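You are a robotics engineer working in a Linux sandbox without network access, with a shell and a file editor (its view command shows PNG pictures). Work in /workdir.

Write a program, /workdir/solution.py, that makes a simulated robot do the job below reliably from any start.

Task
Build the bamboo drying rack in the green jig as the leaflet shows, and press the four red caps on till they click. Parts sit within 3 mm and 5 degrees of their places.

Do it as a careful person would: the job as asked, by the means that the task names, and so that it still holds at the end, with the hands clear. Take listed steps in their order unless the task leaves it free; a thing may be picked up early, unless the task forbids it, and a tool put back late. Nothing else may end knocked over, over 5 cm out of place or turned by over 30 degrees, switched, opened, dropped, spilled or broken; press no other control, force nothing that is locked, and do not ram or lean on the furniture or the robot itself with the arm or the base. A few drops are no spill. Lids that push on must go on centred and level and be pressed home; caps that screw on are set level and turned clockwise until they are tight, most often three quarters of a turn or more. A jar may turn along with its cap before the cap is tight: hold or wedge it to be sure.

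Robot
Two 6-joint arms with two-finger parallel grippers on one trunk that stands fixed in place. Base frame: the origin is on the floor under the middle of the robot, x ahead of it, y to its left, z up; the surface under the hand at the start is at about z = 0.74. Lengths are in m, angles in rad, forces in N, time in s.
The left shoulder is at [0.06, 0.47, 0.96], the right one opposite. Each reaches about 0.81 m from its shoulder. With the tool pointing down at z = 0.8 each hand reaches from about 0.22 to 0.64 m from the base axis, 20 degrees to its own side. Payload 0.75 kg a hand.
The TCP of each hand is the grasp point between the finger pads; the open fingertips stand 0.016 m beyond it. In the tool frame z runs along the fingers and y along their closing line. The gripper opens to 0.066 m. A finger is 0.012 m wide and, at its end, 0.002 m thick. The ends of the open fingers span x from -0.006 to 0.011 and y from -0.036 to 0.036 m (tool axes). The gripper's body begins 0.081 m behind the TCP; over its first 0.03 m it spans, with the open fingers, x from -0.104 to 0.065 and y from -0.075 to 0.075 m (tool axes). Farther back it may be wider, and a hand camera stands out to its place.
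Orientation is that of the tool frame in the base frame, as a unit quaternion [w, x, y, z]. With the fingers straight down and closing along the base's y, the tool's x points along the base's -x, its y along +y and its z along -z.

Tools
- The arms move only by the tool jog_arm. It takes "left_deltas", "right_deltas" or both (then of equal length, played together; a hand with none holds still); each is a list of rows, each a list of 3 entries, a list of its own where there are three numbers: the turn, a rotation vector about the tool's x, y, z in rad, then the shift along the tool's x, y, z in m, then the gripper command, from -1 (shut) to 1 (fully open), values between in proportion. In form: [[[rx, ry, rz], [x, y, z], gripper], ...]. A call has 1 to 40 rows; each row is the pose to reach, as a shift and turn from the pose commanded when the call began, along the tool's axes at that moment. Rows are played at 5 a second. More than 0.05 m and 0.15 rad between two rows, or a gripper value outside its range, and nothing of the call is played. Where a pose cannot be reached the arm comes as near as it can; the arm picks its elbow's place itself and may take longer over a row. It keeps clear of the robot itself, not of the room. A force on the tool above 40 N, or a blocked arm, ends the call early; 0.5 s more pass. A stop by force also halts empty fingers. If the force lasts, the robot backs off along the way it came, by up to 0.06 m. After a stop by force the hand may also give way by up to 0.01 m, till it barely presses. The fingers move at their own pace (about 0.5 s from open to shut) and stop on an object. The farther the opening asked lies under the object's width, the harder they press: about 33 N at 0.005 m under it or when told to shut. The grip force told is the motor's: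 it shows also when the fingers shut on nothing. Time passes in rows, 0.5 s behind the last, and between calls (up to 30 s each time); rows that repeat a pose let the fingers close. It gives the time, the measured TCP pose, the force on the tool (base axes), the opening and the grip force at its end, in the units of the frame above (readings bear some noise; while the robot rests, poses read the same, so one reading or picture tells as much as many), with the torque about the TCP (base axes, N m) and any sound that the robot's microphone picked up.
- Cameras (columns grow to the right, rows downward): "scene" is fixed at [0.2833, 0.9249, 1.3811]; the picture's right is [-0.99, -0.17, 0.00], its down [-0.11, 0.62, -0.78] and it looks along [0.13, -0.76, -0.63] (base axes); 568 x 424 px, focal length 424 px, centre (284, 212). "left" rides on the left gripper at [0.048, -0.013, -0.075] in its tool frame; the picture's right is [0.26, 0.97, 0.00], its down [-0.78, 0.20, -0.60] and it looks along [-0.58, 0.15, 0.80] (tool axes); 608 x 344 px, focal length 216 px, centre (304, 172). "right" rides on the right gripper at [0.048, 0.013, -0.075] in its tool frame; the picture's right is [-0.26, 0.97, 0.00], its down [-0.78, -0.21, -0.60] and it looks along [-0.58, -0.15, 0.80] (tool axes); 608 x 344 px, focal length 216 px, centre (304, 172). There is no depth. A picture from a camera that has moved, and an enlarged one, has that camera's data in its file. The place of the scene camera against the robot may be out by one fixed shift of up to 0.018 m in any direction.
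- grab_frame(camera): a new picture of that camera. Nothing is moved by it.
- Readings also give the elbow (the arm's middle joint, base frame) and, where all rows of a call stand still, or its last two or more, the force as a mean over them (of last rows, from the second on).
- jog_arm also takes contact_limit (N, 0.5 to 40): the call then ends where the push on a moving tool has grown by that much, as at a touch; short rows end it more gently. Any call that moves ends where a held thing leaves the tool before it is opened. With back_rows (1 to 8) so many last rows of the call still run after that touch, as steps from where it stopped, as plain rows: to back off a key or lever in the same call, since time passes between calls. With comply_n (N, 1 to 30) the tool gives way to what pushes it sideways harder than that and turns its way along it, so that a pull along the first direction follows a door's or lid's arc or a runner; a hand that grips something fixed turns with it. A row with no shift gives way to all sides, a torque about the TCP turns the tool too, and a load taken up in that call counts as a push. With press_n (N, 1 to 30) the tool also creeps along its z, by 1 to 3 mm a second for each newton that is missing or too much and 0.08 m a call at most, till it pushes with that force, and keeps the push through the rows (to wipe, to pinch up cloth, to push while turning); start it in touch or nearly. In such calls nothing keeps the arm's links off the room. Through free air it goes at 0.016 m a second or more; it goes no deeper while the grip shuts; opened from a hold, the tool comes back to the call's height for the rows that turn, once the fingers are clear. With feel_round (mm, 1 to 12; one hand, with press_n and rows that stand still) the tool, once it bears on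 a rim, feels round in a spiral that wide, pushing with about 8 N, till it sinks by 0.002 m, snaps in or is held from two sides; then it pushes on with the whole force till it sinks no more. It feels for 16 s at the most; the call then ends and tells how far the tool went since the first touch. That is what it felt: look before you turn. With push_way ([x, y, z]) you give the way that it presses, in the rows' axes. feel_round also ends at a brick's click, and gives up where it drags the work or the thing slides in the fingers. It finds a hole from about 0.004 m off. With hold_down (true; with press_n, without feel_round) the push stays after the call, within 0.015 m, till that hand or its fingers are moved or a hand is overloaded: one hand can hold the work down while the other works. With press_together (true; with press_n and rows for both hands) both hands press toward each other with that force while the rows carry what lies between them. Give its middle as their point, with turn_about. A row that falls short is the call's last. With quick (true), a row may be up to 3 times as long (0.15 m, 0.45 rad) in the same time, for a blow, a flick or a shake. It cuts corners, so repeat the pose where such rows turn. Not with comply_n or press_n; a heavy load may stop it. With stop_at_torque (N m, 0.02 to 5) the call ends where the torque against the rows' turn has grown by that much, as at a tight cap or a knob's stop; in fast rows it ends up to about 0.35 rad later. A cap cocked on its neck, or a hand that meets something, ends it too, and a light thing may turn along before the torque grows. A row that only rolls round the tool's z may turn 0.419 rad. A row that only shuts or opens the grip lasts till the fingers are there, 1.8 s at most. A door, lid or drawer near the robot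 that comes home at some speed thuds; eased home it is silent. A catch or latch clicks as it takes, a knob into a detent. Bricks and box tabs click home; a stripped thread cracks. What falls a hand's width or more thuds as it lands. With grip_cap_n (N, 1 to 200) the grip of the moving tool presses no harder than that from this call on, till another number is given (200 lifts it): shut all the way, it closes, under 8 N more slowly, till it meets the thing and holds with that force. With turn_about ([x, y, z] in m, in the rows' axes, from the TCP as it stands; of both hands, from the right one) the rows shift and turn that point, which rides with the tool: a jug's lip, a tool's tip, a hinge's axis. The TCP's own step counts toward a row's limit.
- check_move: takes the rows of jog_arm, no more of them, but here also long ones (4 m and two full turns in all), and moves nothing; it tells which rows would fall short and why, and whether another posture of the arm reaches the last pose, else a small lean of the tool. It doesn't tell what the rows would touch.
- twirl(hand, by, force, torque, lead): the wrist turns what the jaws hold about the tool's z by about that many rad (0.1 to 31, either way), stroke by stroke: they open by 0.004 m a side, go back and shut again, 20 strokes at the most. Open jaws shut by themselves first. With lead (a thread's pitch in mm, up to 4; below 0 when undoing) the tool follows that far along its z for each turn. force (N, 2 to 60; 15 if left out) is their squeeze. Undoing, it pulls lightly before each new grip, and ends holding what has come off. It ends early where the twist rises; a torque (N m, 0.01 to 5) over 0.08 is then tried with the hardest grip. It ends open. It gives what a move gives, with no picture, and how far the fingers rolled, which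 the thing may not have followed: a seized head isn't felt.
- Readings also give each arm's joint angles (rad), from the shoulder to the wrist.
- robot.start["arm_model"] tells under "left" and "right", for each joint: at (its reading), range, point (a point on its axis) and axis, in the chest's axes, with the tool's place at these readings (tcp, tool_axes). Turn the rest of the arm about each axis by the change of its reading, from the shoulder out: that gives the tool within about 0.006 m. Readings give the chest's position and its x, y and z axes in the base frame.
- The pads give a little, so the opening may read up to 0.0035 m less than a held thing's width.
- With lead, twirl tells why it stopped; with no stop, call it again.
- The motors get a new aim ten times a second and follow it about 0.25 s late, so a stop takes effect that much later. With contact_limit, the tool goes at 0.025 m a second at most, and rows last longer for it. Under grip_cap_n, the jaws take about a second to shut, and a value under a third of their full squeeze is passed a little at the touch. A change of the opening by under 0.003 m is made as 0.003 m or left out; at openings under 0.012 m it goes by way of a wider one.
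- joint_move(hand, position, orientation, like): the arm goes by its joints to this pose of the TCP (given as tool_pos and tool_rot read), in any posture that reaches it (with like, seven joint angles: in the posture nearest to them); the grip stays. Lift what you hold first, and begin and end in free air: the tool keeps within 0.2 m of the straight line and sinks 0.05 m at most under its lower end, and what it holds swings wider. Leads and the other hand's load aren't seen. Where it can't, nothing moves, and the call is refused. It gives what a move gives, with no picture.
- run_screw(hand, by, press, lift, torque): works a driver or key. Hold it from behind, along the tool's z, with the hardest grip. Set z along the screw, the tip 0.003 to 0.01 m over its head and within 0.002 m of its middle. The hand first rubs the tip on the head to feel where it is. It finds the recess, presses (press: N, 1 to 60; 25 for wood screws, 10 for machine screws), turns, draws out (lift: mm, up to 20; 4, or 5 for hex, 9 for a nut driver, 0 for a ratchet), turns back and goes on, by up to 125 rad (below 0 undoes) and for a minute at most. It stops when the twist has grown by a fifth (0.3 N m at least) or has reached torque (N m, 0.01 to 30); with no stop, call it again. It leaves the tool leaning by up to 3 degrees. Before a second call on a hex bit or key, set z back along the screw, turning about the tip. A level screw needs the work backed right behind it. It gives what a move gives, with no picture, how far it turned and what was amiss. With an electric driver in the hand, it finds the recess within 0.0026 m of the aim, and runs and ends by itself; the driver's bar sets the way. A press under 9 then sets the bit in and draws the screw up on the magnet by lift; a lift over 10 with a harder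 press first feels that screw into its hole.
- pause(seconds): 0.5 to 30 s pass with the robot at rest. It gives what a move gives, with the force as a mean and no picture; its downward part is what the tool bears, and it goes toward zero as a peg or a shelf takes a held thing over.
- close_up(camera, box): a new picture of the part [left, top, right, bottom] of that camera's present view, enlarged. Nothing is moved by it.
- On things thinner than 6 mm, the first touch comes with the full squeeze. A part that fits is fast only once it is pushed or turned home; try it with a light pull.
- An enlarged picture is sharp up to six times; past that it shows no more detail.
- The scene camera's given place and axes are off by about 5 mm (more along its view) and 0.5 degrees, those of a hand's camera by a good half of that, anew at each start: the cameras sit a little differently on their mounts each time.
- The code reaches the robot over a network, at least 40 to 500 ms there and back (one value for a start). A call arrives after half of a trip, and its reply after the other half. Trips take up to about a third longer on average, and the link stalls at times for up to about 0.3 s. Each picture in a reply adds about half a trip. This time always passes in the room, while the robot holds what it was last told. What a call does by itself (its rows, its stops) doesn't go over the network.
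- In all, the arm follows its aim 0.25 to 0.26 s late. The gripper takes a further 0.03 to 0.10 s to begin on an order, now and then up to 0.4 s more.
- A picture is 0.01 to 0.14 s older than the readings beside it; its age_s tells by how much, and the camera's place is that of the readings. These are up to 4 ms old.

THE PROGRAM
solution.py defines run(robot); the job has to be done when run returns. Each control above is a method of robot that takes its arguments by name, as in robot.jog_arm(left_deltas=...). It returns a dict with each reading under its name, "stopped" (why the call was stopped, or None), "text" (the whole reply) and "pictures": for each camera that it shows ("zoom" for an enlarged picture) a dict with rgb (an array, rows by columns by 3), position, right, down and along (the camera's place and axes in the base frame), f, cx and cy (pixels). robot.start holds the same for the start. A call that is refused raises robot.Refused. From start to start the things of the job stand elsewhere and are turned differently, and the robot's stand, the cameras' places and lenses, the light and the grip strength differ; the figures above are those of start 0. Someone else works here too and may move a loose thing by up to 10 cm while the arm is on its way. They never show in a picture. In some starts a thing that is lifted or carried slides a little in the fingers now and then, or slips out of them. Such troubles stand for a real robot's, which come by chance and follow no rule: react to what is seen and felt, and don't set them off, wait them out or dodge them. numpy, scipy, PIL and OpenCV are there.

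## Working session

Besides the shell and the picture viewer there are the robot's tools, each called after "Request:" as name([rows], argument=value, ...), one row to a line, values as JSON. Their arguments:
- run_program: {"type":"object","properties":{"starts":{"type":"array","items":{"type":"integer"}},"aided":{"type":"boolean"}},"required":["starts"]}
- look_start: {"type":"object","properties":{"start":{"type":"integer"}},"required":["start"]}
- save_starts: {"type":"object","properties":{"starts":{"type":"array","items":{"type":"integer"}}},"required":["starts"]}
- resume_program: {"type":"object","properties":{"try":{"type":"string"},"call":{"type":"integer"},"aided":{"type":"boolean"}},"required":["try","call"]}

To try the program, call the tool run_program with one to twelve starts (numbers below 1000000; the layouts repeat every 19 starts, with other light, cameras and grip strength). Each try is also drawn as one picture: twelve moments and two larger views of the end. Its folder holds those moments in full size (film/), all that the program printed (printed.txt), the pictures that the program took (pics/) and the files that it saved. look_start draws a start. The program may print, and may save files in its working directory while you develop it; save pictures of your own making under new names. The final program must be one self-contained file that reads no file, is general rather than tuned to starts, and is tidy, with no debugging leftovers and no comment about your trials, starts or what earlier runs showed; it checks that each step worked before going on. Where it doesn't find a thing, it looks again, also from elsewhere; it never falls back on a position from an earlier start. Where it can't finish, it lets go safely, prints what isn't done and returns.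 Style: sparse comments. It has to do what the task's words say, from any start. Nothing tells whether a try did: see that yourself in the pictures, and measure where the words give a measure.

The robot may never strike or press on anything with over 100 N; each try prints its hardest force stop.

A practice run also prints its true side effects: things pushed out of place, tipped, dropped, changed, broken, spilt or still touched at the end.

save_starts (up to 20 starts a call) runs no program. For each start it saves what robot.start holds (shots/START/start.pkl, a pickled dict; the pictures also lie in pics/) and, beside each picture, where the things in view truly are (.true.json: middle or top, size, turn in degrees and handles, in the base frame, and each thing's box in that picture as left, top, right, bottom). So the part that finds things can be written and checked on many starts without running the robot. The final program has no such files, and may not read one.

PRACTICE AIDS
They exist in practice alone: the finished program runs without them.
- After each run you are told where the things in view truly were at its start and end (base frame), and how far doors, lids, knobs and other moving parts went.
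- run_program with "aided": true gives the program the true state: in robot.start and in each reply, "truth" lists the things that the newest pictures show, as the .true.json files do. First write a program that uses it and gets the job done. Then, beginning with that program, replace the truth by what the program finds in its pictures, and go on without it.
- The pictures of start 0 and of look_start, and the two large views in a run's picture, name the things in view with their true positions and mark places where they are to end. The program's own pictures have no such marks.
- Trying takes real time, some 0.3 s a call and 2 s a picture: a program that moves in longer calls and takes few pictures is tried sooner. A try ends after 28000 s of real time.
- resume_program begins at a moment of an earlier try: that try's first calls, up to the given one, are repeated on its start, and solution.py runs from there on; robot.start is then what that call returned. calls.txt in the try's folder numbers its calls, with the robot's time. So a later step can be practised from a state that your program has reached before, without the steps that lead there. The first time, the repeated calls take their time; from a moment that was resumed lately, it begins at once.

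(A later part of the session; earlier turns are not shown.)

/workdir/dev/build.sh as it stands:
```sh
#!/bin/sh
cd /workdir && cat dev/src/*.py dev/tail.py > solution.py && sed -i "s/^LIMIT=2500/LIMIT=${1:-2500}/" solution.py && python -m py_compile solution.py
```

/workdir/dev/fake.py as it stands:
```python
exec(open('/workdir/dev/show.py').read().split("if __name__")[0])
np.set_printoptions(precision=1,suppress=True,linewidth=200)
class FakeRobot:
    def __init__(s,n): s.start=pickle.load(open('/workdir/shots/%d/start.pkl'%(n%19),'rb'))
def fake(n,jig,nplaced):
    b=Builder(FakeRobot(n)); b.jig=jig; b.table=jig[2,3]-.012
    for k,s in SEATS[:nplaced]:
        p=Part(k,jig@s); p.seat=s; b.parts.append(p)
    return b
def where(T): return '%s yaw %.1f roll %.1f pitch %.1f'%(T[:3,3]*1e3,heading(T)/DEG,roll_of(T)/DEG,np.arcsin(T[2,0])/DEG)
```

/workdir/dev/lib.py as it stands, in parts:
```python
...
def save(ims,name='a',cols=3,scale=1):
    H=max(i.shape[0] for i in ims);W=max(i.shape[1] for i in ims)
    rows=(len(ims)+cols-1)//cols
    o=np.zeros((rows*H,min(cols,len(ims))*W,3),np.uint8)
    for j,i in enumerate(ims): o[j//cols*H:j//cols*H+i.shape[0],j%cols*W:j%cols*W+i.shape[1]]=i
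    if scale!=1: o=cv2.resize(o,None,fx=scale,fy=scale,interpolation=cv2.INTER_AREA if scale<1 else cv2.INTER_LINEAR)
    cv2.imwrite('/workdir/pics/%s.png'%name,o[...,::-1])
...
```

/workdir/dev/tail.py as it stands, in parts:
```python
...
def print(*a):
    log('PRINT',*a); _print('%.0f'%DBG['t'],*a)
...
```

View /workdir/pics/a.png

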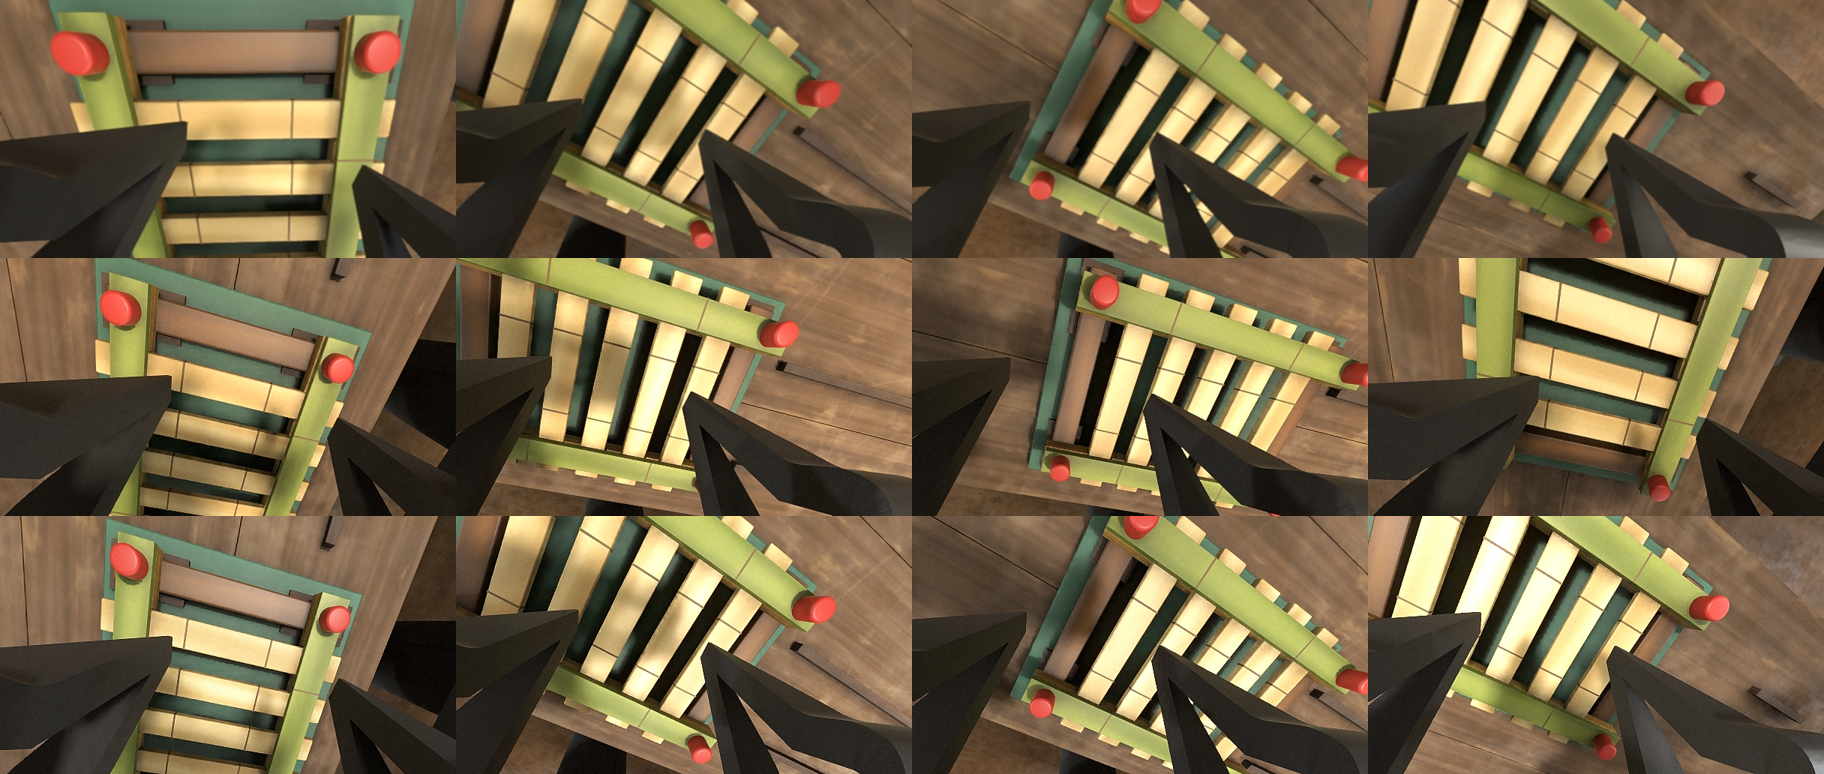

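Request:
run_program(starts=[5012,5013,5014,5015,5016,5017,5018,5022,5026,5030,5031,5034])

```text
start 5012: the program ran to its end; ended at 1529 s after 987 calls; force stops 0; side effects: none; picture: runs/065_start5012/film.png
truly, at the start (base frame, m): dowelled foot middle [0.603, 0.366, 0.767], turned 162.0 degrees; notched rail middle [0.441, 0.52, 0.748], turned 6.0 degrees; green cover strip middle [0.436, 0.641, 0.756], turned -3.0 degrees; dowelled foot middle [0.607, 0.035, 0.767], turned -5.0 degrees; notched rail middle [0.458, 0.588, 0.748], turned 1.0 degrees; green cover strip middle [0.44, 0.727, 0.75], turned 0.0 degrees; bamboo slat middle [0.398, 0.113, 0.756], turned -5.0 degrees; bamboo slat middle [0.415, 0.051, 0.756], turned 0.0 degrees; bamboo slat middle [0.413, 0.003, 0.756], turned 2.0 degrees; bamboo slat middle [0.408, -0.065, 0.756], turned 2.0 degrees; bamboo slat middle [0.379, -0.125, 0.756], turned -6.0 degrees; dowel cap middle [0.557, 0.132, 0.749], turned 35.0 degrees; dowel cap middle [0.513, -0.167, 0.749], turned 14.0 degrees; dowel cap middle [0.707, 0.145, 0.749], turned 84.0 degrees; dowel cap middle [0.546, 0.054, 0.749], turned -53.0 degrees; red cracker pack middle [0.36, -0.225, 0.75], turned -2.0 degrees
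truly, at the end (base frame, m): dowelled foot middle [0.41, 0.194, 0.779], turned 90.0 degrees; notched rail middle [0.484, 0.316, 0.778], turned -90.0 degrees; green cover strip middle [0.485, 0.316, 0.79], turned -90.0 degrees; dowelled foot middle [0.409, 0.437, 0.779], turned -90.0 degrees; notched rail middle [0.335, 0.315, 0.778], turned -90.0 degrees; green cover strip middle [0.335, 0.315, 0.79], turned -90.0 degrees; bamboo slat middle [0.41, 0.4, 0.782], turned 0.0 degrees; bamboo slat middle [0.41, 0.357, 0.782], turned 0.0 degrees; bamboo slat middle [0.41, 0.316, 0.782], turned 0.0 degrees; bamboo slat middle [0.41, 0.274, 0.782], turned 0.0 degrees; bamboo slat middle [0.409, 0.232, 0.782], turned 0.0 degrees; dowel cap middle [0.484, 0.438, 0.803], turned 69.0 degrees; dowel cap middle [0.335, 0.194, 0.803], turned 3.0 degrees; dowel cap middle [0.485, 0.194, 0.803], turned 36.0 degrees; dowel cap middle [0.334, 0.437, 0.803], turned 30.0 degrees; red cracker pack middle [0.36, -0.225, 0.75], turned -2.0 degrees
truly, parts that move: noodle cracker box right front ear turns from 90 (shut) to 0 (open) degrees: -0 at the start, -0 to -0 on the way, -0 at the end; noodle cracker box front wall turns from 90 (shut) to 0 (open) degrees: -0 at the start, -0 to -0 on the way, -0 at the end
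The rack is built.

start 5013: the program ran to its end; ended at 1653 s after 1192 calls; force stops 0; side effects: none; picture: runs/065_start5013/film.png
truly, at the start (base frame, m): dowelled foot middle [0.565, 0.323, 0.767], turned -168.0 degrees; notched rail middle [0.364, 0.387, 0.748], turned 0.0 degrees; green cover strip middle [0.388, 0.486, 0.756], turned 0.0 degrees; dowelled foot middle [0.542, -0.034, 0.767], turned 2.0 degrees; notched rail middle [0.34, 0.439, 0.748], turned 3.0 degrees; green cover strip middle [0.474, 0.548, 0.756], turned 2.0 degrees; bamboo slat middle [0.374, -0.036, 0.756], turned -6.0 degrees; bamboo slat middle [0.357, -0.087, 0.756], turned 0.0 degrees; bamboo slat middle [0.371, -0.145, 0.756], turned 1.0 degrees; bamboo slat middle [0.346, -0.19, 0.756], turned -2.0 degrees; bamboo slat middle [0.352, -0.275, 0.756], turned -11.0 degrees; dowel cap middle [0.62, -0.026, 0.749], turned 119.0 degrees; dowel cap middle [0.616, -0.156, 0.749], turned -24.0 degrees; dowel cap middle [0.503, -0.185, 0.749], turned 160.0 degrees; dowel cap middle [0.554, -0.21, 0.749], turned -102.0 degrees; red cracker pack middle [0.31, -0.375, 0.75], turned -2.0 degrees
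truly, at the end (base frame, m): dowelled foot middle [0.359, 0.042, 0.779], turned -90.0 degrees; notched rail middle [0.285, 0.164, 0.778], turned -90.0 degrees; green cover strip middle [0.435, 0.164, 0.79], turned -90.0 degrees; dowelled foot middle [0.36, 0.287, 0.779], turned 90.0 degrees; notched rail middle [0.435, 0.164, 0.778], turned -90.0 degrees; green cover strip middle [0.285, 0.164, 0.79], turned -90.0 degrees; bamboo slat middle [0.361, 0.248, 0.782], turned 0.0 degrees; bamboo slat middle [0.359, 0.207, 0.782], turned 0.0 degrees; bamboo slat middle [0.36, 0.165, 0.782], turned 0.0 degrees; bamboo slat middle [0.359, 0.122, 0.782], turned 0.0 degrees; bamboo slat middle [0.36, 0.08, 0.782], turned 0.0 degrees; dowel cap middle [0.435, 0.287, 0.803], turned -120.0 degrees; dowel cap middle [0.285, 0.287, 0.803], turned 178.0 degrees; dowel cap middle [0.434, 0.042, 0.803], turned -27.0 degrees; red cracker pack middle [0.31, -0.375, 0.75], turned -2.0 degrees; green cracker pack middle [0.465, -0.42, 0.75], turned -87.0 degrees
Trouble: a cap has been moved.
The rack is built.

start 5014: the program ran to its end; ended at 1411 s after 1014 calls; force stops 0; side effects: none; picture: runs/065_start5014/film.png
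truly, at the start (base frame, m): dowelled foot middle [0.618, 0.421, 0.767], turned -4.0 degrees; notched rail middle [0.439, 0.5, 0.748], turned -2.0 degrees; green cover strip middle [0.436, 0.643, 0.756], turned 1.0 degrees; dowelled foot middle [0.626, 0.146, 0.767], turned 1.0 degrees; notched rail middle [0.461, 0.576, 0.748], turned -6.0 degrees; green cover strip middle [0.468, 0.703, 0.756], turned 0.0 degrees; bamboo slat middle [0.405, 0.116, 0.756], turned 8.0 degrees; bamboo slat middle [0.414, 0.053, 0.756], turned -6.0 degrees; bamboo slat middle [0.463, -0.003, 0.756], turned 2.0 degrees; bamboo slat middle [0.397, -0.062, 0.756], turned -4.0 degrees; bamboo slat middle [0.384, -0.12, 0.756], turned -1.0 degrees; dowel cap middle [0.535, -0.161, 0.749], turned 58.0 degrees; dowel cap middle [0.596, -0.185, 0.749], turned 82.0 degrees; dowel cap middle [0.596, -0.032, 0.749], turned -26.0 degrees; dowel cap middle [0.554, 0.166, 0.749], turned 157.0 degrees; red cracker pack middle [0.36, -0.225, 0.75], turned -2.0 degrees
truly, at the end (base frame, m): dowelled foot middle [0.41, 0.193, 0.779], turned 90.0 degrees; notched rail middle [0.485, 0.315, 0.778], turned -90.0 degrees; green cover strip middle [0.484, 0.315, 0.79], turned -90.0 degrees; dowelled foot middle [0.409, 0.437, 0.779], turned -90.0 degrees; notched rail middle [0.335, 0.315, 0.778], turned -90.0 degrees; green cover strip middle [0.335, 0.315, 0.79], turned -90.0 degrees; bamboo slat middle [0.41, 0.399, 0.782], turned 0.0 degrees; bamboo slat middle [0.41, 0.357, 0.782], turned 0.0 degrees; bamboo slat middle [0.409, 0.315, 0.782], turned 0.0 degrees; bamboo slat middle [0.41, 0.273, 0.782], turned 0.0 degrees; bamboo slat middle [0.409, 0.232, 0.782], turned 0.0 degrees; dowel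 cap middle [0.485, 0.193, 0.803], turned 128.0 degrees; dowel cap middle [0.335, 0.193, 0.803], turned 81.0 degrees; dowel cap middle [0.334, 0.437, 0.803], turned 48.0 degrees; dowel cap middle [0.484, 0.437, 0.803], turned -169.0 degrees; red cracker pack middle [0.36, -0.225, 0.75], turned -2.0 degrees
truly, parts that move: noodle cracker box right front ear turns from 90 (shut) to 0 (open) degrees: -0 at the start, -0 to -0 on the way, -0 at the end; noodle cracker box front wall turns from 90 (shut) to 0 (open) degrees: -0 at the start, -0 to -0 on the way, -0 at the end
The rack is built.

start 5015: the program ran to its end; ended at 2044 s after 1342 calls; force stops 0; side effects: none; picture: runs/065_start5015/film.png
truly, at the start (base frame, m): dowelled foot middle [0.679, 0.225, 0.767], turned -9.0 degrees; notched rail middle [0.456, 0.362, 0.748], turned -5.0 degrees; green cover strip middle [0.483, 0.47, 0.756], turned -4.0 degrees; dowelled foot middle [0.609, -0.056, 0.767], turned -4.0 degrees; notched rail middle [0.48, 0.417, 0.748], turned -1.0 degrees; green cover strip middle [0.511, 0.584, 0.744], turned -6.0 degrees; bamboo slat middle [0.439, -0.039, 0.756], turned -6.0 degrees; bamboo slat middle [0.441, -0.092, 0.756], turned 2.0 degrees; bamboo slat middle [0.449, -0.15, 0.756], turned 2.0 degrees; bamboo slat middle [0.479, -0.203, 0.756], turned 0.0 degrees; bamboo slat middle [0.469, -0.267, 0.756], turned 1.0 degrees; dowel cap middle [0.653, 0.089, 0.749], turned 77.0 degrees; dowel cap middle [0.63, -0.321, 0.749], turned -67.0 degrees; dowel cap middle [0.639, -0.372, 0.749], turned -104.0 degrees; dowel cap middle [0.716, -0.19, 0.749], turned -35.0 degrees; red cracker pack middle [0.41, -0.375, 0.75], turned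 -2.0 degrees
truly, at the end (base frame, m): dowelled foot middle [0.459, 0.286, 0.779], turned 90.0 degrees; notched rail middle [0.384, 0.164, 0.778], turned -90.0 degrees; green cover strip middle [0.535, 0.164, 0.79], turned 90.0 degrees; dowelled foot middle [0.459, 0.042, 0.779], turned 90.0 degrees; notched rail middle [0.535, 0.164, 0.778], turned -90.0 degrees; green cover strip middle [0.384, 0.164, 0.79], turned -90.0 degrees; bamboo slat middle [0.459, 0.248, 0.782], turned 0.0 degrees; bamboo slat middle [0.459, 0.206, 0.782], turned 0.0 degrees; bamboo slat middle [0.46, 0.164, 0.782], turned 0.0 degrees; bamboo slat middle [0.46, 0.122, 0.782], turned 0.0 degrees; bamboo slat middle [0.461, 0.08, 0.782], turned 0.0 degrees; dowel cap middle [0.534, 0.286, 0.803], turned 76.0 degrees; dowel cap middle [0.384, 0.042, 0.803], turned -17.0 degrees; dowel cap middle [0.534, 0.042, 0.803], turned -28.0 degrees; dowel cap middle [0.384, 0.286, 0.803], turned -44.0 degrees; red cracker pack middle [0.41, -0.375, 0.75], turned -2.0 degrees
Trouble: a cover did not go in.
The rack is built.

start 5016: the program ran to its end; ended at 1623 s after 1043 calls; force stops 0; side effects: none; picture: runs/065_start5016/film.png
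truly, at the start (base frame, m): dowelled foot middle [0.515, 0.218, 0.767], turned 1.0 degrees; notched rail middle [0.383, 0.369, 0.748], turned -5.0 degrees; green cover strip middle [0.389, 0.441, 0.744], turned 4.0 degrees; dowelled foot middle [0.513, -0.012, 0.767], turned 2.0 degrees; notched rail middle [0.581, 0.332, 0.748], turned -97.0 degrees; green cover strip middle [0.388, 0.553, 0.756], turned -5.0 degrees; bamboo slat middle [0.373, -0.027, 0.756], turned 3.0 degrees; bamboo slat middle [0.378, -0.089, 0.756], turned -2.0 degrees; bamboo slat middle [0.359, -0.16, 0.756], turned 3.0 degrees; bamboo slat middle [0.367, -0.209, 0.756], turned 1.0 degrees; bamboo slat middle [0.355, -0.275, 0.756], turned -5.0 degrees; dowel cap middle [0.587, 0.136, 0.749], turned 10.0 degrees; dowel cap middle [0.504, -0.227, 0.749], turned -56.0 degrees; dowel cap middle [0.589, -0.096, 0.749], turned -69.0 degrees; dowel cap middle [0.606, -0.239, 0.749], turned -107.0 degrees; red cracker pack middle [0.31, -0.375, 0.75], turned -2.0 degrees
truly, at the end (base frame, m): dowelled foot middle [0.359, 0.042, 0.779], turned 90.0 degrees; notched rail middle [0.434, 0.164, 0.778], turned -90.0 degrees; green cover strip middle [0.434, 0.164, 0.79], turned -90.0 degrees; dowelled foot middle [0.359, 0.287, 0.779], turned -90.0 degrees; notched rail middle [0.284, 0.164, 0.778], turned -90.0 degrees; green cover strip middle [0.284, 0.164, 0.79], turned -90.0 degrees; bamboo slat middle [0.358, 0.249, 0.782], turned 0.0 degrees; bamboo slat middle [0.359, 0.207, 0.782], turned 0.0 degrees; bamboo slat middle [0.36, 0.165, 0.782], turned 0.0 degrees; bamboo slat middle [0.36, 0.123, 0.782], turned 0.0 degrees; bamboo slat middle [0.359, 0.081, 0.782], turned 0.0 degrees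; dowel cap middle [0.434, 0.286, 0.803], turned 3.0 degrees; dowel cap middle [0.284, 0.042, 0.803], turned -81.0 degrees; dowel cap middle [0.284, 0.287, 0.803], turned -2.0 degrees; dowel cap middle [0.434, 0.042, 0.803], turned -96.0 degrees; red cracker pack middle [0.31, -0.375, 0.75], turned -2.0 degrees
The rack is built.

start 5017: the program ran to its end; ended at 1658 s after 1122 calls; force stops 0; side effects: none; picture: runs/065_start5017/film.png
truly, at the start (base frame, m): dowelled foot middle [0.644, 0.194, 0.767], turned -27.0 degrees; notched rail middle [0.428, 0.322, 0.748], turned -1.0 degrees; green cover strip middle [0.435, 0.437, 0.756], turned 0.0 degrees; dowelled foot middle [0.591, -0.06, 0.767], turned -33.0 degrees; notched rail middle [0.499, 0.378, 0.748], turned 3.0 degrees; green cover strip middle [0.538, 0.509, 0.755], turned -8.0 degrees; bamboo slat middle [0.392, -0.093, 0.756], turned 4.0 degrees; bamboo slat middle [0.405, -0.143, 0.756], turned 1.0 degrees; bamboo slat middle [0.366, -0.195, 0.756], turned -2.0 degrees; bamboo slat middle [0.401, -0.25, 0.756], turned 7.0 degrees; bamboo slat middle [0.404, -0.308, 0.756], turned -1.0 degrees; dowel cap middle [0.527, -0.182, 0.749], turned 7.0 degrees; dowel cap middle [0.583, -0.253, 0.749], turned -42.0 degrees; dowel cap middle [0.549, -0.296, 0.749], turned -141.0 degrees; dowel cap middle [0.643, -0.18, 0.749], turned -42.0 degrees; red cracker pack middle [0.36, -0.425, 0.75], turned -2.0 degrees
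truly, at the end (base frame, m): dowelled foot middle [0.409, 0.237, 0.779], turned 90.0 degrees; notched rail middle [0.334, 0.115, 0.778], turned -90.0 degrees; green cover strip middle [0.484, 0.115, 0.79], turned -90.0 degrees; dowelled foot middle [0.409, -0.008, 0.779], turned -90.0 degrees; notched rail middle [0.484, 0.115, 0.778], turned -90.0 degrees; green cover strip middle [0.334, 0.115, 0.79], turned -90.0 degrees; bamboo slat middle [0.411, 0.198, 0.782], turned 0.0 degrees; bamboo slat middle [0.41, 0.156, 0.782], turned 0.0 degrees; bamboo slat middle [0.41, 0.115, 0.782], turned 0.0 degrees; bamboo slat middle [0.41, 0.073, 0.782], turned -180.0 degrees; bamboo slat middle [0.41, 0.031, 0.782], turned 0.0 degrees; dowel cap middle [0.484, 0.237, 0.803], turned 48.0 degrees; dowel cap middle [0.484, -0.008, 0.803], turned 14.0 degrees; dowel cap middle [0.334, -0.008, 0.803], turned -80.0 degrees; dowel cap middle [0.334, 0.237, 0.803], turned 30.0 degrees; red cracker pack middle [0.36, -0.425, 0.75], turned -2.0 degrees
The rack is built.

start 5018: the program ran to its end; ended at 2006 s after 953 calls; force stops 0; side effects: none; picture: runs/065_start5018/film.png
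truly, at the start (base frame, m): dowelled foot middle [0.599, 0.233, 0.767], turned 171.0 degrees; notched rail middle [0.468, 0.417, 0.748], turned -5.0 degrees; green cover strip middle [0.435, 0.537, 0.756], turned 0.0 degrees; dowelled foot middle [0.682, -0.181, 0.767], turned 3.0 degrees; notched rail middle [0.409, 0.479, 0.748], turned -4.0 degrees; green cover strip middle [0.436, 0.579, 0.756], turned -1.0 degrees; bamboo slat middle [0.422, 0.023, 0.756], turned -4.0 degrees; bamboo slat middle [0.416, -0.039, 0.756], turned 1.0 degrees; bamboo slat middle [0.385, -0.092, 0.756], turned 2.0 degrees; bamboo slat middle [0.424, -0.154, 0.756], turned 6.0 degrees; bamboo slat middle [0.424, -0.212, 0.756], turned -4.0 degrees; dowel cap middle [0.62, 0.076, 0.749], turned -52.0 degrees; dowel cap middle [0.452, -0.287, 0.749], turned 157.0 degrees; dowel cap middle [0.559, -0.191, 0.749], turned -11.0 degrees; dowel cap middle [0.574, 0.101, 0.749], turned 41.0 degrees; red cracker pack middle [0.36, -0.325, 0.75], turned -2.0 degrees
truly, at the end (base frame, m): dowelled foot middle [0.411, 0.094, 0.779], turned -90.0 degrees; notched rail middle [0.485, 0.216, 0.778], turned -89.0 degrees; green cover strip middle [0.435, 0.537, 0.756], turned 0.0 degrees; dowelled foot middle [0.409, 0.337, 0.779], turned 90.0 degrees; notched rail middle [0.335, 0.216, 0.778], turned -90.0 degrees; green cover strip middle [0.436, 0.579, 0.756], turned -1.0 degrees; bamboo slat middle [0.409, 0.3, 0.782], turned 0.0 degrees; bamboo slat middle [0.41, 0.258, 0.782], turned 0.0 degrees; bamboo slat middle [0.428, 0.046, 0.744], turned -1.0 degrees; bamboo slat middle [0.424, -0.154, 0.756], turned 6.0 degrees; bamboo slat middle [0.424, -0.212, 0.756], turned -4.0 degrees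; dowel cap middle [0.62, 0.076, 0.749], turned -52.0 degrees; dowel cap middle [0.452, -0.287, 0.749], turned 157.0 degrees; dowel cap middle [0.559, -0.191, 0.749], turned -11.0 degrees; dowel cap middle [0.574, 0.101, 0.749], turned 41.0 degrees; red cracker pack middle [0.36, -0.325, 0.75], turned -2.0 degrees
truly, parts that move: noodle cracker box inner wall turns from 90 (shut) to 0 (open) degrees: -0 at the start, -0 to -0 on the way, -0 at the end
Trouble: the left arm stopped.
Trouble: the left arm stopped.
Trouble: a slat is out of reach.
Trouble: a slat is out of reach.
Trouble: a slat is out of reach.
Trouble: a slat is out of reach.
Trouble: a slat is out of reach.
Trouble: the fingers did not get round a slat.
Trouble: the fingers did not get round a slat.
Trouble: a slat is out of reach.
Stopped: a slat could not be seated.
Not in place: slat, slat, slat, cover, cover, cap, cap, cap, cap.

start 5022: the program ran to its end; ended at 1512 s after 1013 calls; force stops 0; side effects: none; picture: runs/065_start5022/film.png
truly, at the start (base frame, m): dowelled foot middle [0.51, 0.135, 0.767], turned 10.0 degrees; notched rail middle [0.394, 0.366, 0.748], turned 0.0 degrees; green cover strip middle [0.415, 0.469, 0.756], turned 1.0 degrees; dowelled foot middle [0.601, 0.266, 0.767], turned 165.0 degrees; notched rail middle [0.383, 0.418, 0.748], turned 1.0 degrees; green cover strip middle [0.419, 0.538, 0.756], turned 11.0 degrees; bamboo slat middle [0.399, -0.028, 0.754], turned -3.0 degrees; bamboo slat middle [0.36, -0.077, 0.756], turned -2.0 degrees; bamboo slat middle [0.469, -0.154, 0.752], turned 3.0 degrees; bamboo slat middle [0.359, -0.216, 0.756], turned -1.0 degrees; bamboo slat middle [0.438, -0.287, 0.752], turned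 -4.0 degrees; dowel cap middle [0.619, -0.077, 0.749], turned 89.0 degrees; dowel cap middle [0.492, -0.225, 0.749], turned -139.0 degrees; dowel cap middle [0.61, 0.075, 0.749], turned -43.0 degrees; dowel cap middle [0.627, -0.026, 0.749], turned 143.0 degrees; red cracker pack middle [0.31, -0.375, 0.75], turned -2.0 degrees
truly, at the end (base frame, m): dowelled foot middle [0.359, 0.042, 0.779], turned 90.0 degrees; notched rail middle [0.284, 0.165, 0.778], turned -90.0 degrees; green cover strip middle [0.285, 0.164, 0.79], turned -90.0 degrees; dowelled foot middle [0.359, 0.287, 0.779], turned -90.0 degrees; notched rail middle [0.434, 0.164, 0.778], turned -90.0 degrees; green cover strip middle [0.434, 0.164, 0.79], turned -90.0 degrees; bamboo slat middle [0.359, 0.248, 0.782], turned 0.0 degrees; bamboo slat middle [0.36, 0.206, 0.782], turned 0.0 degrees; bamboo slat middle [0.36, 0.165, 0.782], turned 0.0 degrees; bamboo slat middle [0.359, 0.122, 0.782], turned 0.0 degrees; bamboo slat middle [0.359, 0.081, 0.782], turned 0.0 degrees; dowel cap middle [0.284, 0.042, 0.803], turned 101.0 degrees; dowel cap middle [0.434, 0.042, 0.803], turned -88.0 degrees; dowel cap middle [0.434, 0.287, 0.803], turned -83.0 degrees; dowel cap middle [0.284, 0.287, 0.803], turned -91.0 degrees; red cracker pack middle [0.31, -0.375, 0.75], turned -2.0 degrees
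The rack is built.

start 5026: the program ran to its end; ended at 1509 s after 818 calls; force stops 0; side effects: none; picture: runs/065_start5026/film.png
truly, at the start (base frame, m): dowelled foot middle [0.449, 0.424, 0.767], turned 99.0 degrees; notched rail middle [0.412, 0.361, 0.748], turned 1.0 degrees; green cover strip middle [0.466, 0.493, 0.756], turned 4.0 degrees; dowelled foot middle [0.564, -0.044, 0.767], turned -8.0 degrees; notched rail middle [0.638, 0.348, 0.748], turned 89.0 degrees; green cover strip middle [0.412, 0.581, 0.751], turned 8.0 degrees; bamboo slat middle [0.422, -0.057, 0.756], turned 0.0 degrees; bamboo slat middle [0.405, -0.096, 0.756], turned 0.0 degrees; bamboo slat middle [0.388, -0.153, 0.756], turned 2.0 degrees; bamboo slat middle [0.41, -0.205, 0.756], turned -5.0 degrees; bamboo slat middle [0.417, -0.298, 0.751], turned -7.0 degrees; dowel cap middle [0.382, -0.015, 0.749], turned 179.0 degrees; dowel cap middle [0.57, -0.191, 0.749], turned -26.0 degrees; dowel cap middle [0.619, -0.12, 0.749], turned -156.0 degrees; dowel cap middle [0.627, -0.227, 0.749], turned -23.0 degrees; red cracker pack middle [0.36, -0.375, 0.75], turned -2.0 degrees
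truly, at the end (base frame, m): dowelled foot middle [0.409, 0.043, 0.779], turned 90.0 degrees; notched rail middle [0.484, 0.165, 0.778], turned -90.0 degrees; green cover strip middle [0.466, 0.493, 0.756], turned 4.0 degrees; dowelled foot middle [0.409, 0.287, 0.779], turned 90.0 degrees; notched rail middle [0.669, 0.308, 0.748], turned 85.0 degrees; green cover strip middle [0.412, 0.581, 0.751], turned 8.0 degrees; bamboo slat middle [0.422, -0.057, 0.756], turned 0.0 degrees; bamboo slat middle [0.405, -0.096, 0.756], turned 0.0 degrees; bamboo slat middle [0.388, -0.153, 0.756], turned 2.0 degrees; bamboo slat middle [0.41, -0.205, 0.756], turned -5.0 degrees; bamboo slat middle [0.417, -0.298, 0.751], turned -7.0 degrees; dowel cap middle [0.382, -0.015, 0.749], turned 179.0 degrees; dowel cap middle [0.57, -0.191, 0.749], turned -26.0 degrees; dowel cap middle [0.619, -0.12, 0.749], turned -156.0 degrees; dowel cap middle [0.627, -0.227, 0.749], turned -23.0 degrees; red cracker pack middle [0.36, -0.375, 0.75], turned -2.0 degrees
Trouble: a rail has been moved.
Trouble: a rail is out of reach.
Trouble: a rail is out of reach.
Trouble: a rail is out of reach.
Trouble: a rail is out of reach.
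Trouble: a rail is out of reach.
Trouble: a rail is out of reach.
Trouble: a rail is out of reach.
Trouble: a rail is out of reach.
Trouble: a rail is out of reach.
Trouble: a rail is out of reach.
Trouble: a rail is out of reach.
Stopped: a rail could not be seated.
Not in place: rail, slat, slat, slat, slat, slat, cover, cover, cap, cap, cap, cap.

start 5030: the program ran to its end; ended at 1940 s after 1222 calls; force stops 0; side effects: none; picture: runs/065_start5030/film.png
truly, at the start (base frame, m): dowelled foot middle [0.601, 0.177, 0.767], turned 8.0 degrees; notched rail middle [0.426, 0.308, 0.748], turned -1.0 degrees; green cover strip middle [0.435, 0.44, 0.756], turned 5.0 degrees; dowelled foot middle [0.596, -0.067, 0.767], turned -1.0 degrees; notched rail middle [0.509, 0.367, 0.748], turned -175.0 degrees; green cover strip middle [0.435, 0.493, 0.756], turned 0.0 degrees; bamboo slat middle [0.405, -0.092, 0.756], turned 0.0 degrees; bamboo slat middle [0.432, -0.154, 0.756], turned -1.0 degrees; bamboo slat middle [0.515, -0.204, 0.753], turned -2.0 degrees; bamboo slat middle [0.383, -0.251, 0.756], turned 2.0 degrees; bamboo slat middle [0.368, -0.34, 0.75], turned 0.0 degrees; dowel cap middle [0.745, -0.265, 0.749], turned 154.0 degrees; dowel cap middle [0.675, -0.294, 0.749], turned -38.0 degrees; dowel cap middle [0.546, 0.016, 0.749], turned -129.0 degrees; dowel cap middle [0.584, -0.247, 0.749], turned -62.0 degrees; red cracker pack middle [0.36, -0.425, 0.75], turned -2.0 degrees
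truly, at the end (base frame, m): dowelled foot middle [0.409, -0.007, 0.779], turned 90.0 degrees; notched rail middle [0.335, 0.115, 0.778], turned -90.0 degrees; green cover strip middle [0.335, 0.115, 0.79], turned -90.0 degrees; dowelled foot middle [0.409, 0.237, 0.779], turned 90.0 degrees; notched rail middle [0.484, 0.115, 0.778], turned 90.0 degrees; green cover strip middle [0.485, 0.114, 0.79], turned -90.0 degrees; bamboo slat middle [0.409, 0.198, 0.782], turned 0.0 degrees; bamboo slat middle [0.41, 0.157, 0.782], turned 0.0 degrees; bamboo slat middle [0.41, 0.114, 0.782], turned 0.0 degrees; bamboo slat middle [0.409, 0.073, 0.782], turned 180.0 degrees; bamboo slat middle [0.409, 0.03, 0.782], turned 0.0 degrees; dowel cap middle [0.484, -0.007, 0.803], turned 18.0 degrees; dowel cap middle [0.484, 0.237, 0.803], turned -99.0 degrees; dowel cap middle [0.334, 0.237, 0.803], turned 20.0 degrees; red cracker pack middle [0.36, -0.425, 0.75], turned -2.0 degrees; green cracker pack middle [0.515, -0.47, 0.75], turned -87.0 degrees
The rack is built.

start 5031: the program ran to its end; ended at 1687 s after 1076 calls; force stops 0; side effects: none; picture: runs/065_start5031/film.png
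truly, at the start (base frame, m): dowelled foot middle [0.603, 0.366, 0.767], turned 162.0 degrees; notched rail middle [0.441, 0.52, 0.748], turned 6.0 degrees; green cover strip middle [0.436, 0.641, 0.756], turned -3.0 degrees; dowelled foot middle [0.607, 0.035, 0.767], turned -5.0 degrees; notched rail middle [0.458, 0.588, 0.748], turned 1.0 degrees; green cover strip middle [0.44, 0.727, 0.75], turned 0.0 degrees; bamboo slat middle [0.398, 0.113, 0.756], turned -5.0 degrees; bamboo slat middle [0.415, 0.051, 0.756], turned 0.0 degrees; bamboo slat middle [0.413, 0.003, 0.756], turned 2.0 degrees; bamboo slat middle [0.408, -0.065, 0.756], turned 2.0 degrees; bamboo slat middle [0.379, -0.125, 0.756], turned -6.0 degrees; dowel cap middle [0.557, 0.132, 0.749], turned 35.0 degrees; dowel cap middle [0.513, -0.167, 0.749], turned 14.0 degrees; dowel cap middle [0.707, 0.145, 0.749], turned 84.0 degrees; dowel cap middle [0.546, 0.054, 0.749], turned -53.0 degrees; red cracker pack middle [0.36, -0.225, 0.75], turned -2.0 degrees
truly, at the end (base frame, m): dowelled foot middle [0.409, 0.192, 0.779], turned 90.0 degrees; notched rail middle [0.485, 0.314, 0.778], turned -90.0 degrees; green cover strip middle [0.485, 0.314, 0.79], turned -90.0 degrees; dowelled foot middle [0.409, 0.436, 0.779], turned -90.0 degrees; notched rail middle [0.335, 0.314, 0.778], turned -90.0 degrees; green cover strip middle [0.335, 0.314, 0.79], turned -90.0 degrees; bamboo slat middle [0.409, 0.398, 0.782], turned 0.0 degrees; bamboo slat middle [0.409, 0.356, 0.782], turned 0.0 degrees; bamboo slat middle [0.41, 0.314, 0.782], turned 0.0 degrees; bamboo slat middle [0.409, 0.272, 0.782], turned 180.0 degrees; bamboo slat middle [0.409, 0.23, 0.782], turned 0.0 degrees; dowel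 cap middle [0.484, 0.436, 0.803], turned 46.0 degrees; dowel cap middle [0.334, 0.192, 0.803], turned 106.0 degrees; dowel cap middle [0.484, 0.192, 0.803], turned 36.0 degrees; dowel cap middle [0.334, 0.436, 0.803], turned 50.0 degrees; red cracker pack middle [0.36, -0.225, 0.75], turned -2.0 degrees
truly, parts that move: noodle cracker box right front ear turns from 90 (shut) to 0 (open) degrees: -0 at the start, -0 to -0 on the way, -0 at the end; noodle cracker box front wall turns from 90 (shut) to 0 (open) degrees: -0 at the start, -0 to -0 on the way, -0 at the end
Trouble: a cap has been moved.
The rack is built.

start 5034: the program ran to its end; ended at 2408 s after 1320 calls; force stops 0; side effects: none; picture: runs/065_start5034/film.png
truly, at the start (base frame, m): dowelled foot middle [0.679, 0.225, 0.767], turned -9.0 degrees; notched rail middle [0.456, 0.362, 0.748], turned -5.0 degrees; green cover strip middle [0.483, 0.47, 0.756], turned -4.0 degrees; dowelled foot middle [0.609, -0.056, 0.767], turned -4.0 degrees; notched rail middle [0.48, 0.417, 0.748], turned -1.0 degrees; green cover strip middle [0.511, 0.584, 0.744], turned -6.0 degrees; bamboo slat middle [0.439, -0.039, 0.756], turned -6.0 degrees; bamboo slat middle [0.441, -0.092, 0.756], turned 2.0 degrees; bamboo slat middle [0.449, -0.15, 0.756], turned 2.0 degrees; bamboo slat middle [0.479, -0.203, 0.756], turned 0.0 degrees; bamboo slat middle [0.469, -0.267, 0.756], turned 1.0 degrees; dowel cap middle [0.653, 0.089, 0.749], turned 77.0 degrees; dowel cap middle [0.63, -0.321, 0.749], turned -67.0 degrees; dowel cap middle [0.639, -0.372, 0.749], turned -104.0 degrees; dowel cap middle [0.716, -0.19, 0.749], turned -35.0 degrees; red cracker pack middle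 [0.41, -0.375, 0.75], turned -2.0 degrees
truly, at the end (base frame, m): dowelled foot middle [0.46, 0.287, 0.779], turned 90.0 degrees; notched rail middle [0.385, 0.164, 0.778], turned -90.0 degrees; green cover strip middle [0.384, 0.164, 0.79], turned -90.0 degrees; dowelled foot middle [0.459, 0.042, 0.779], turned 90.0 degrees; notched rail middle [0.535, 0.164, 0.778], turned -90.0 degrees; green cover strip middle [0.535, 0.164, 0.79], turned 90.0 degrees; bamboo slat middle [0.46, 0.248, 0.782], turned 0.0 degrees; bamboo slat middle [0.46, 0.206, 0.782], turned 0.0 degrees; bamboo slat middle [0.46, 0.164, 0.782], turned 0.0 degrees; bamboo slat middle [0.46, 0.122, 0.782], turned 0.0 degrees; bamboo slat middle [0.458, 0.08, 0.782], turned 0.0 degrees; dowel cap middle [0.535, 0.287, 0.803], turned 60.0 degrees; dowel cap middle [0.384, 0.042, 0.803], turned -7.0 degrees; dowel cap middle [0.534, 0.042, 0.803], turned -25.0 degrees; dowel cap middle [0.385, 0.287, 0.803], turned 69.0 degrees; red cracker pack middle [0.41, -0.375, 0.75], turned -2.0 degrees
Trouble: the left arm stopped.
The rack is built.
```

```bash
cd /workdir; cat dev/t_plan.py; python - <<'E'
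from PIL import Image
import glob
W=Image.new('RGB',(2*608,2*344))
for i,s in enumerate((5018,5026)):
    fs=sorted(glob.glob(f'/workdir/runs/065_start{s}/pics/*.png'),key=lambda f:int(f.split('/')[-1].split('_')[0]))
    print([f.split('/')[-1] for f in fs[-30:]])
E
```

```text
exec(open('/workdir/dev/fake.py').read())
import json,time
def layout(n):
    th={}
    for f in glob.glob('/workdir/shots/%d/pics/*.true.json'%n):
        for t in json.load(open(f))['things']: th[(t['name'],tuple(t['centre']))]=t
    cr=[k[1] for k in th if k[0].startswith('red cracker')]
    c=np.array(cr[0][:2] if cr else (.36,-.425))
    return pose(None,np.r_[c+[.05,.54],.752]),[truth_pose(t) for t in th.values() if t['name'] in KIND],c
def run_layout(n,rng=None):
    jig,parts,cr=layout(n); b=fake(n,jig,0)
    b.parts=[Part(k,T) for k,T in parts]
    b.bearers={k:[p.T for p in b.loose(k) if p.T[2,3]>b.table+.01] for k in THIN}
    clutter=[p.T for p in b.parts if p.kind in THIN and p.T[2,3]>b.table+.004]
    class C:
        def __init__(s,corner,size,z,cell): s.c=RealChart(corner,size,z,cell); s.corner,s.cell=s.c.corner,cell
        def add(s,v): pass
        def evidence(s,*m):
            P=s.c.points; e=np.ones(P.shape[:2],np.float32)
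            for T in clutter:
                L=np.abs(apply(inv(T),P)); e[(np.abs(L[...,0]-.065)<.012)&(L[...,1]<.022)]=-1
            e[(np.abs(P[...,0]-cr[0])<.1)&(P[...,1]<cr[1]+.04)]=-1
            return e
    globals()['Chart']=C; b.look_down=lambda *a,**k:None
    out=[]
    for part in b.loose('cap'):
        if not b.carry(part,part.T,variants('cap',part.T),later=True):
            way=b.detour(part,jig@SEATS[-1][1],0.0)
            out.append('fetch(%.2f,%.2f)'%tuple(part.T[:2,3])+('FAIL' if way is None else '%s%.0f'%(way.arm.hand[0],np.arccos(-way.grip[2,2])/DEG)))
            if way: part.T=way.end; out.append('>(%.3f,%.3f)'%tuple(way.end[:2,3]))
    for kind,seat in SEATS:
        if not b.loose(kind): continue
        target=b.target(kind,seat); s=kind[:2]+':'
        for hop in range(4):
            way,part=b.choose(kind,target)
            if rng is not None and hop==0:
                for _ in range(20):
                    a=rng.uniform(0,6.3); T=shift(*rng.uniform(.03,.1)*np.array([np.cos(a),np.sin(a)]))@part.T; T[2,3]=b.table
                    if b.vacant(part,T,.01) and min(norm(T[:2,3]-r.shoulder[:2]) for r in b.arms.values())<.72: part.T=T; break
                way=b.direct(part,target)
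            direct=way is not None
            way=way or b.detour(part,target,0.0)
            if way is None: s+='FAIL(%.2f,%.2f,%.0f)'%(*part.T[:2,3],heading(part.T)/DEG); part.T=target; break
            lean=np.arccos(-way.grip[2,2])/DEG
            s+=way.arm.hand[0]+('%.0f'%lean if lean>22 else '')+('d' if kind=='foot' and abs(way.grip[0,3])>.06 else '')+('!%.0f'%way.cost if way.cost>8 else '')
            part.T=way.end; s+='' if direct or not os.environ.get('V') else '>(%.2f,%.2f,%.0f)'%(*way.end[:2,3],heading(way.end)/DEG)
            if direct: break
        else: s+='LOOP'; part.T=target
        part.seat=seat
        if len(s)>4 and (kind!='slat' or s not in('sl:rl',)) and s!='ca:rl': out.append(s)
    return ' '.join(out)
RealChart=Chart
rng=np.random.default_rng(int(sys.argv[1])) if int(sys.argv[1]) else None
for n in map(int,sys.argv[2:]):
    t=time.time(); print(n,run_layout(n,rng),'[%.0fs]'%(time.time()-t),flush=True)
['923_zoom.png', '925_zoom.png', '927_zoom.png', '929_left.png', '937_left.png', '949_zoom.png', '951_zoom.png', '953_zoom.png', '955_zoom.png', '957_zoom.png', '959_zoom.png', '961_zoom.png', '963_zoom.png', '965_zoom.png', '967_zoom.png', '970_zoom.png', '972_zoom.png', '974_zoom.png', '976_zoom.png', '979_zoom.png', '981_zoom.png', '983_zoom.png', '985_left.png', '999_left.png', '1005_zoom.png', '1007_zoom.png', '1009_zoom.png', '1011_zoom.png', '1013_zoom.png', '1015_zoom.png']
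['811_zoom.png', '813_zoom.png', '816_zoom.png', '818_zoom.png', '820_zoom.png', '822_zoom.png', '825_zoom.png', '827_zoom.png', '830_zoom.png', '832_zoom.png', '834_zoom.png', '837_zoom.png', '839_zoom.png', '841_zoom.png', '843_zoom.png', '845_zoom.png', '847_zoom.png', '849_zoom.png', '852_zoom.png', '854_zoom.png', '856_zoom.png', '858_zoom.png', '861_zoom.png', '863_zoom.png', '865_zoom.png', '867_zoom.png', '869_zoom.png', '871_zoom.png', '874_zoom.png', '876_zoom.png']
```

View /workdir/runs/065_start5018/film.png

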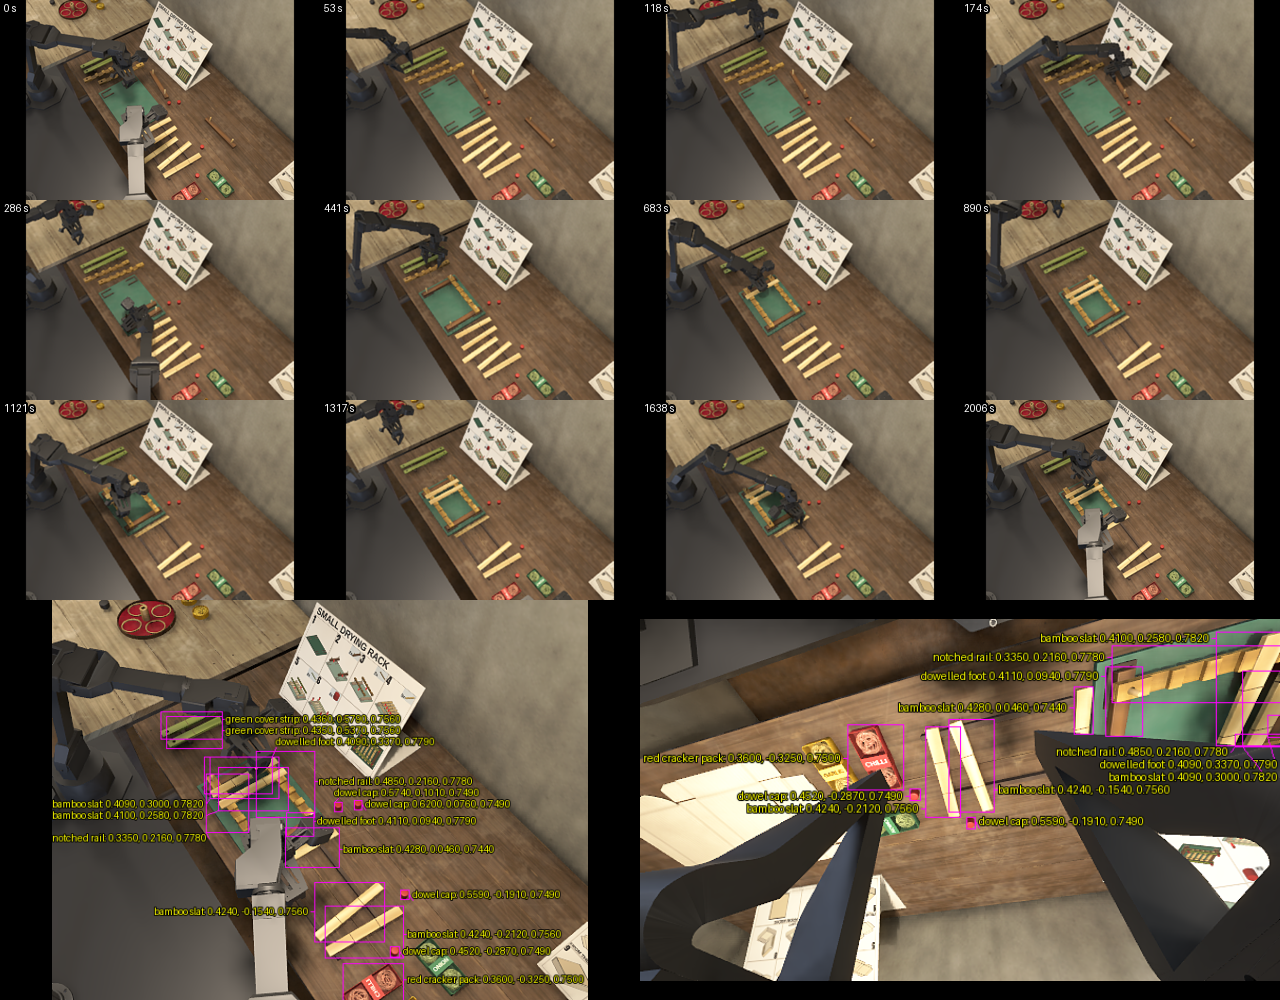

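```bash
cd /workdir; nproc; free -g | head -2; cat dev/fake.py; sh dev/build.sh; time python dev/t_plan.py 0 10 2
```

```text
2
               total        used        free      shared  buff/cache   available
Mem:               3           0           3           0           0           3
exec(open('/workdir/dev/show.py').read().split("if __name__")[0])
np.set_printoptions(precision=1,suppress=True,linewidth=200)
class FakeRobot:
    def __init__(s,n): s.start=pickle.load(open('/workdir/shots/%d/start.pkl'%(n%19),'rb'))
def fake(n,jig,nplaced):
    b=Builder(FakeRobot(n)); b.jig=jig; b.table=jig[2,3]-.012
    for k,s in SEATS[:nplaced]:
        p=Part(k,jig@s); p.seat=s; b.parts.append(p)
    return b
def where(T): return '%s yaw %.1f roll %.1f pitch %.1f'%(T[:3,3]*1e3,heading(T)/DEG,roll_of(T)/DEG,np.arcsin(T[2,0])/DEG)
10 fo:r40l sl:l25 sl:rl25 sl:rl30 sl:rl30 sl:r40 ca:r30l ca:r30 [3s]
2 fo:r45dl sl:r25l sl:r25l sl:r25l ca:l25 ca:l35 ca:r40 ca:r25 [1s]
real	0m7.267s
user	0m5.784s
sys	0m0.548s
```

```bash
cd /workdir; python - <<'E'
from PIL import Image
import glob
W=Image.new('RGB',(2*608,2*344))
for i,f in enumerate(('065_start5018/pics/929_left.png','065_start5018/pics/1013_zoom.png','065_start5018/pics/1015_zoom.png','065_start5026/pics/876_zoom.png')):
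    W.paste(Image.open('/workdir/runs/'+f).convert('RGB').resize((608,344)),(i%2*608,i//2*344))
W.save('/workdir/pics/a.png')
E
```

```text
(no output)
```

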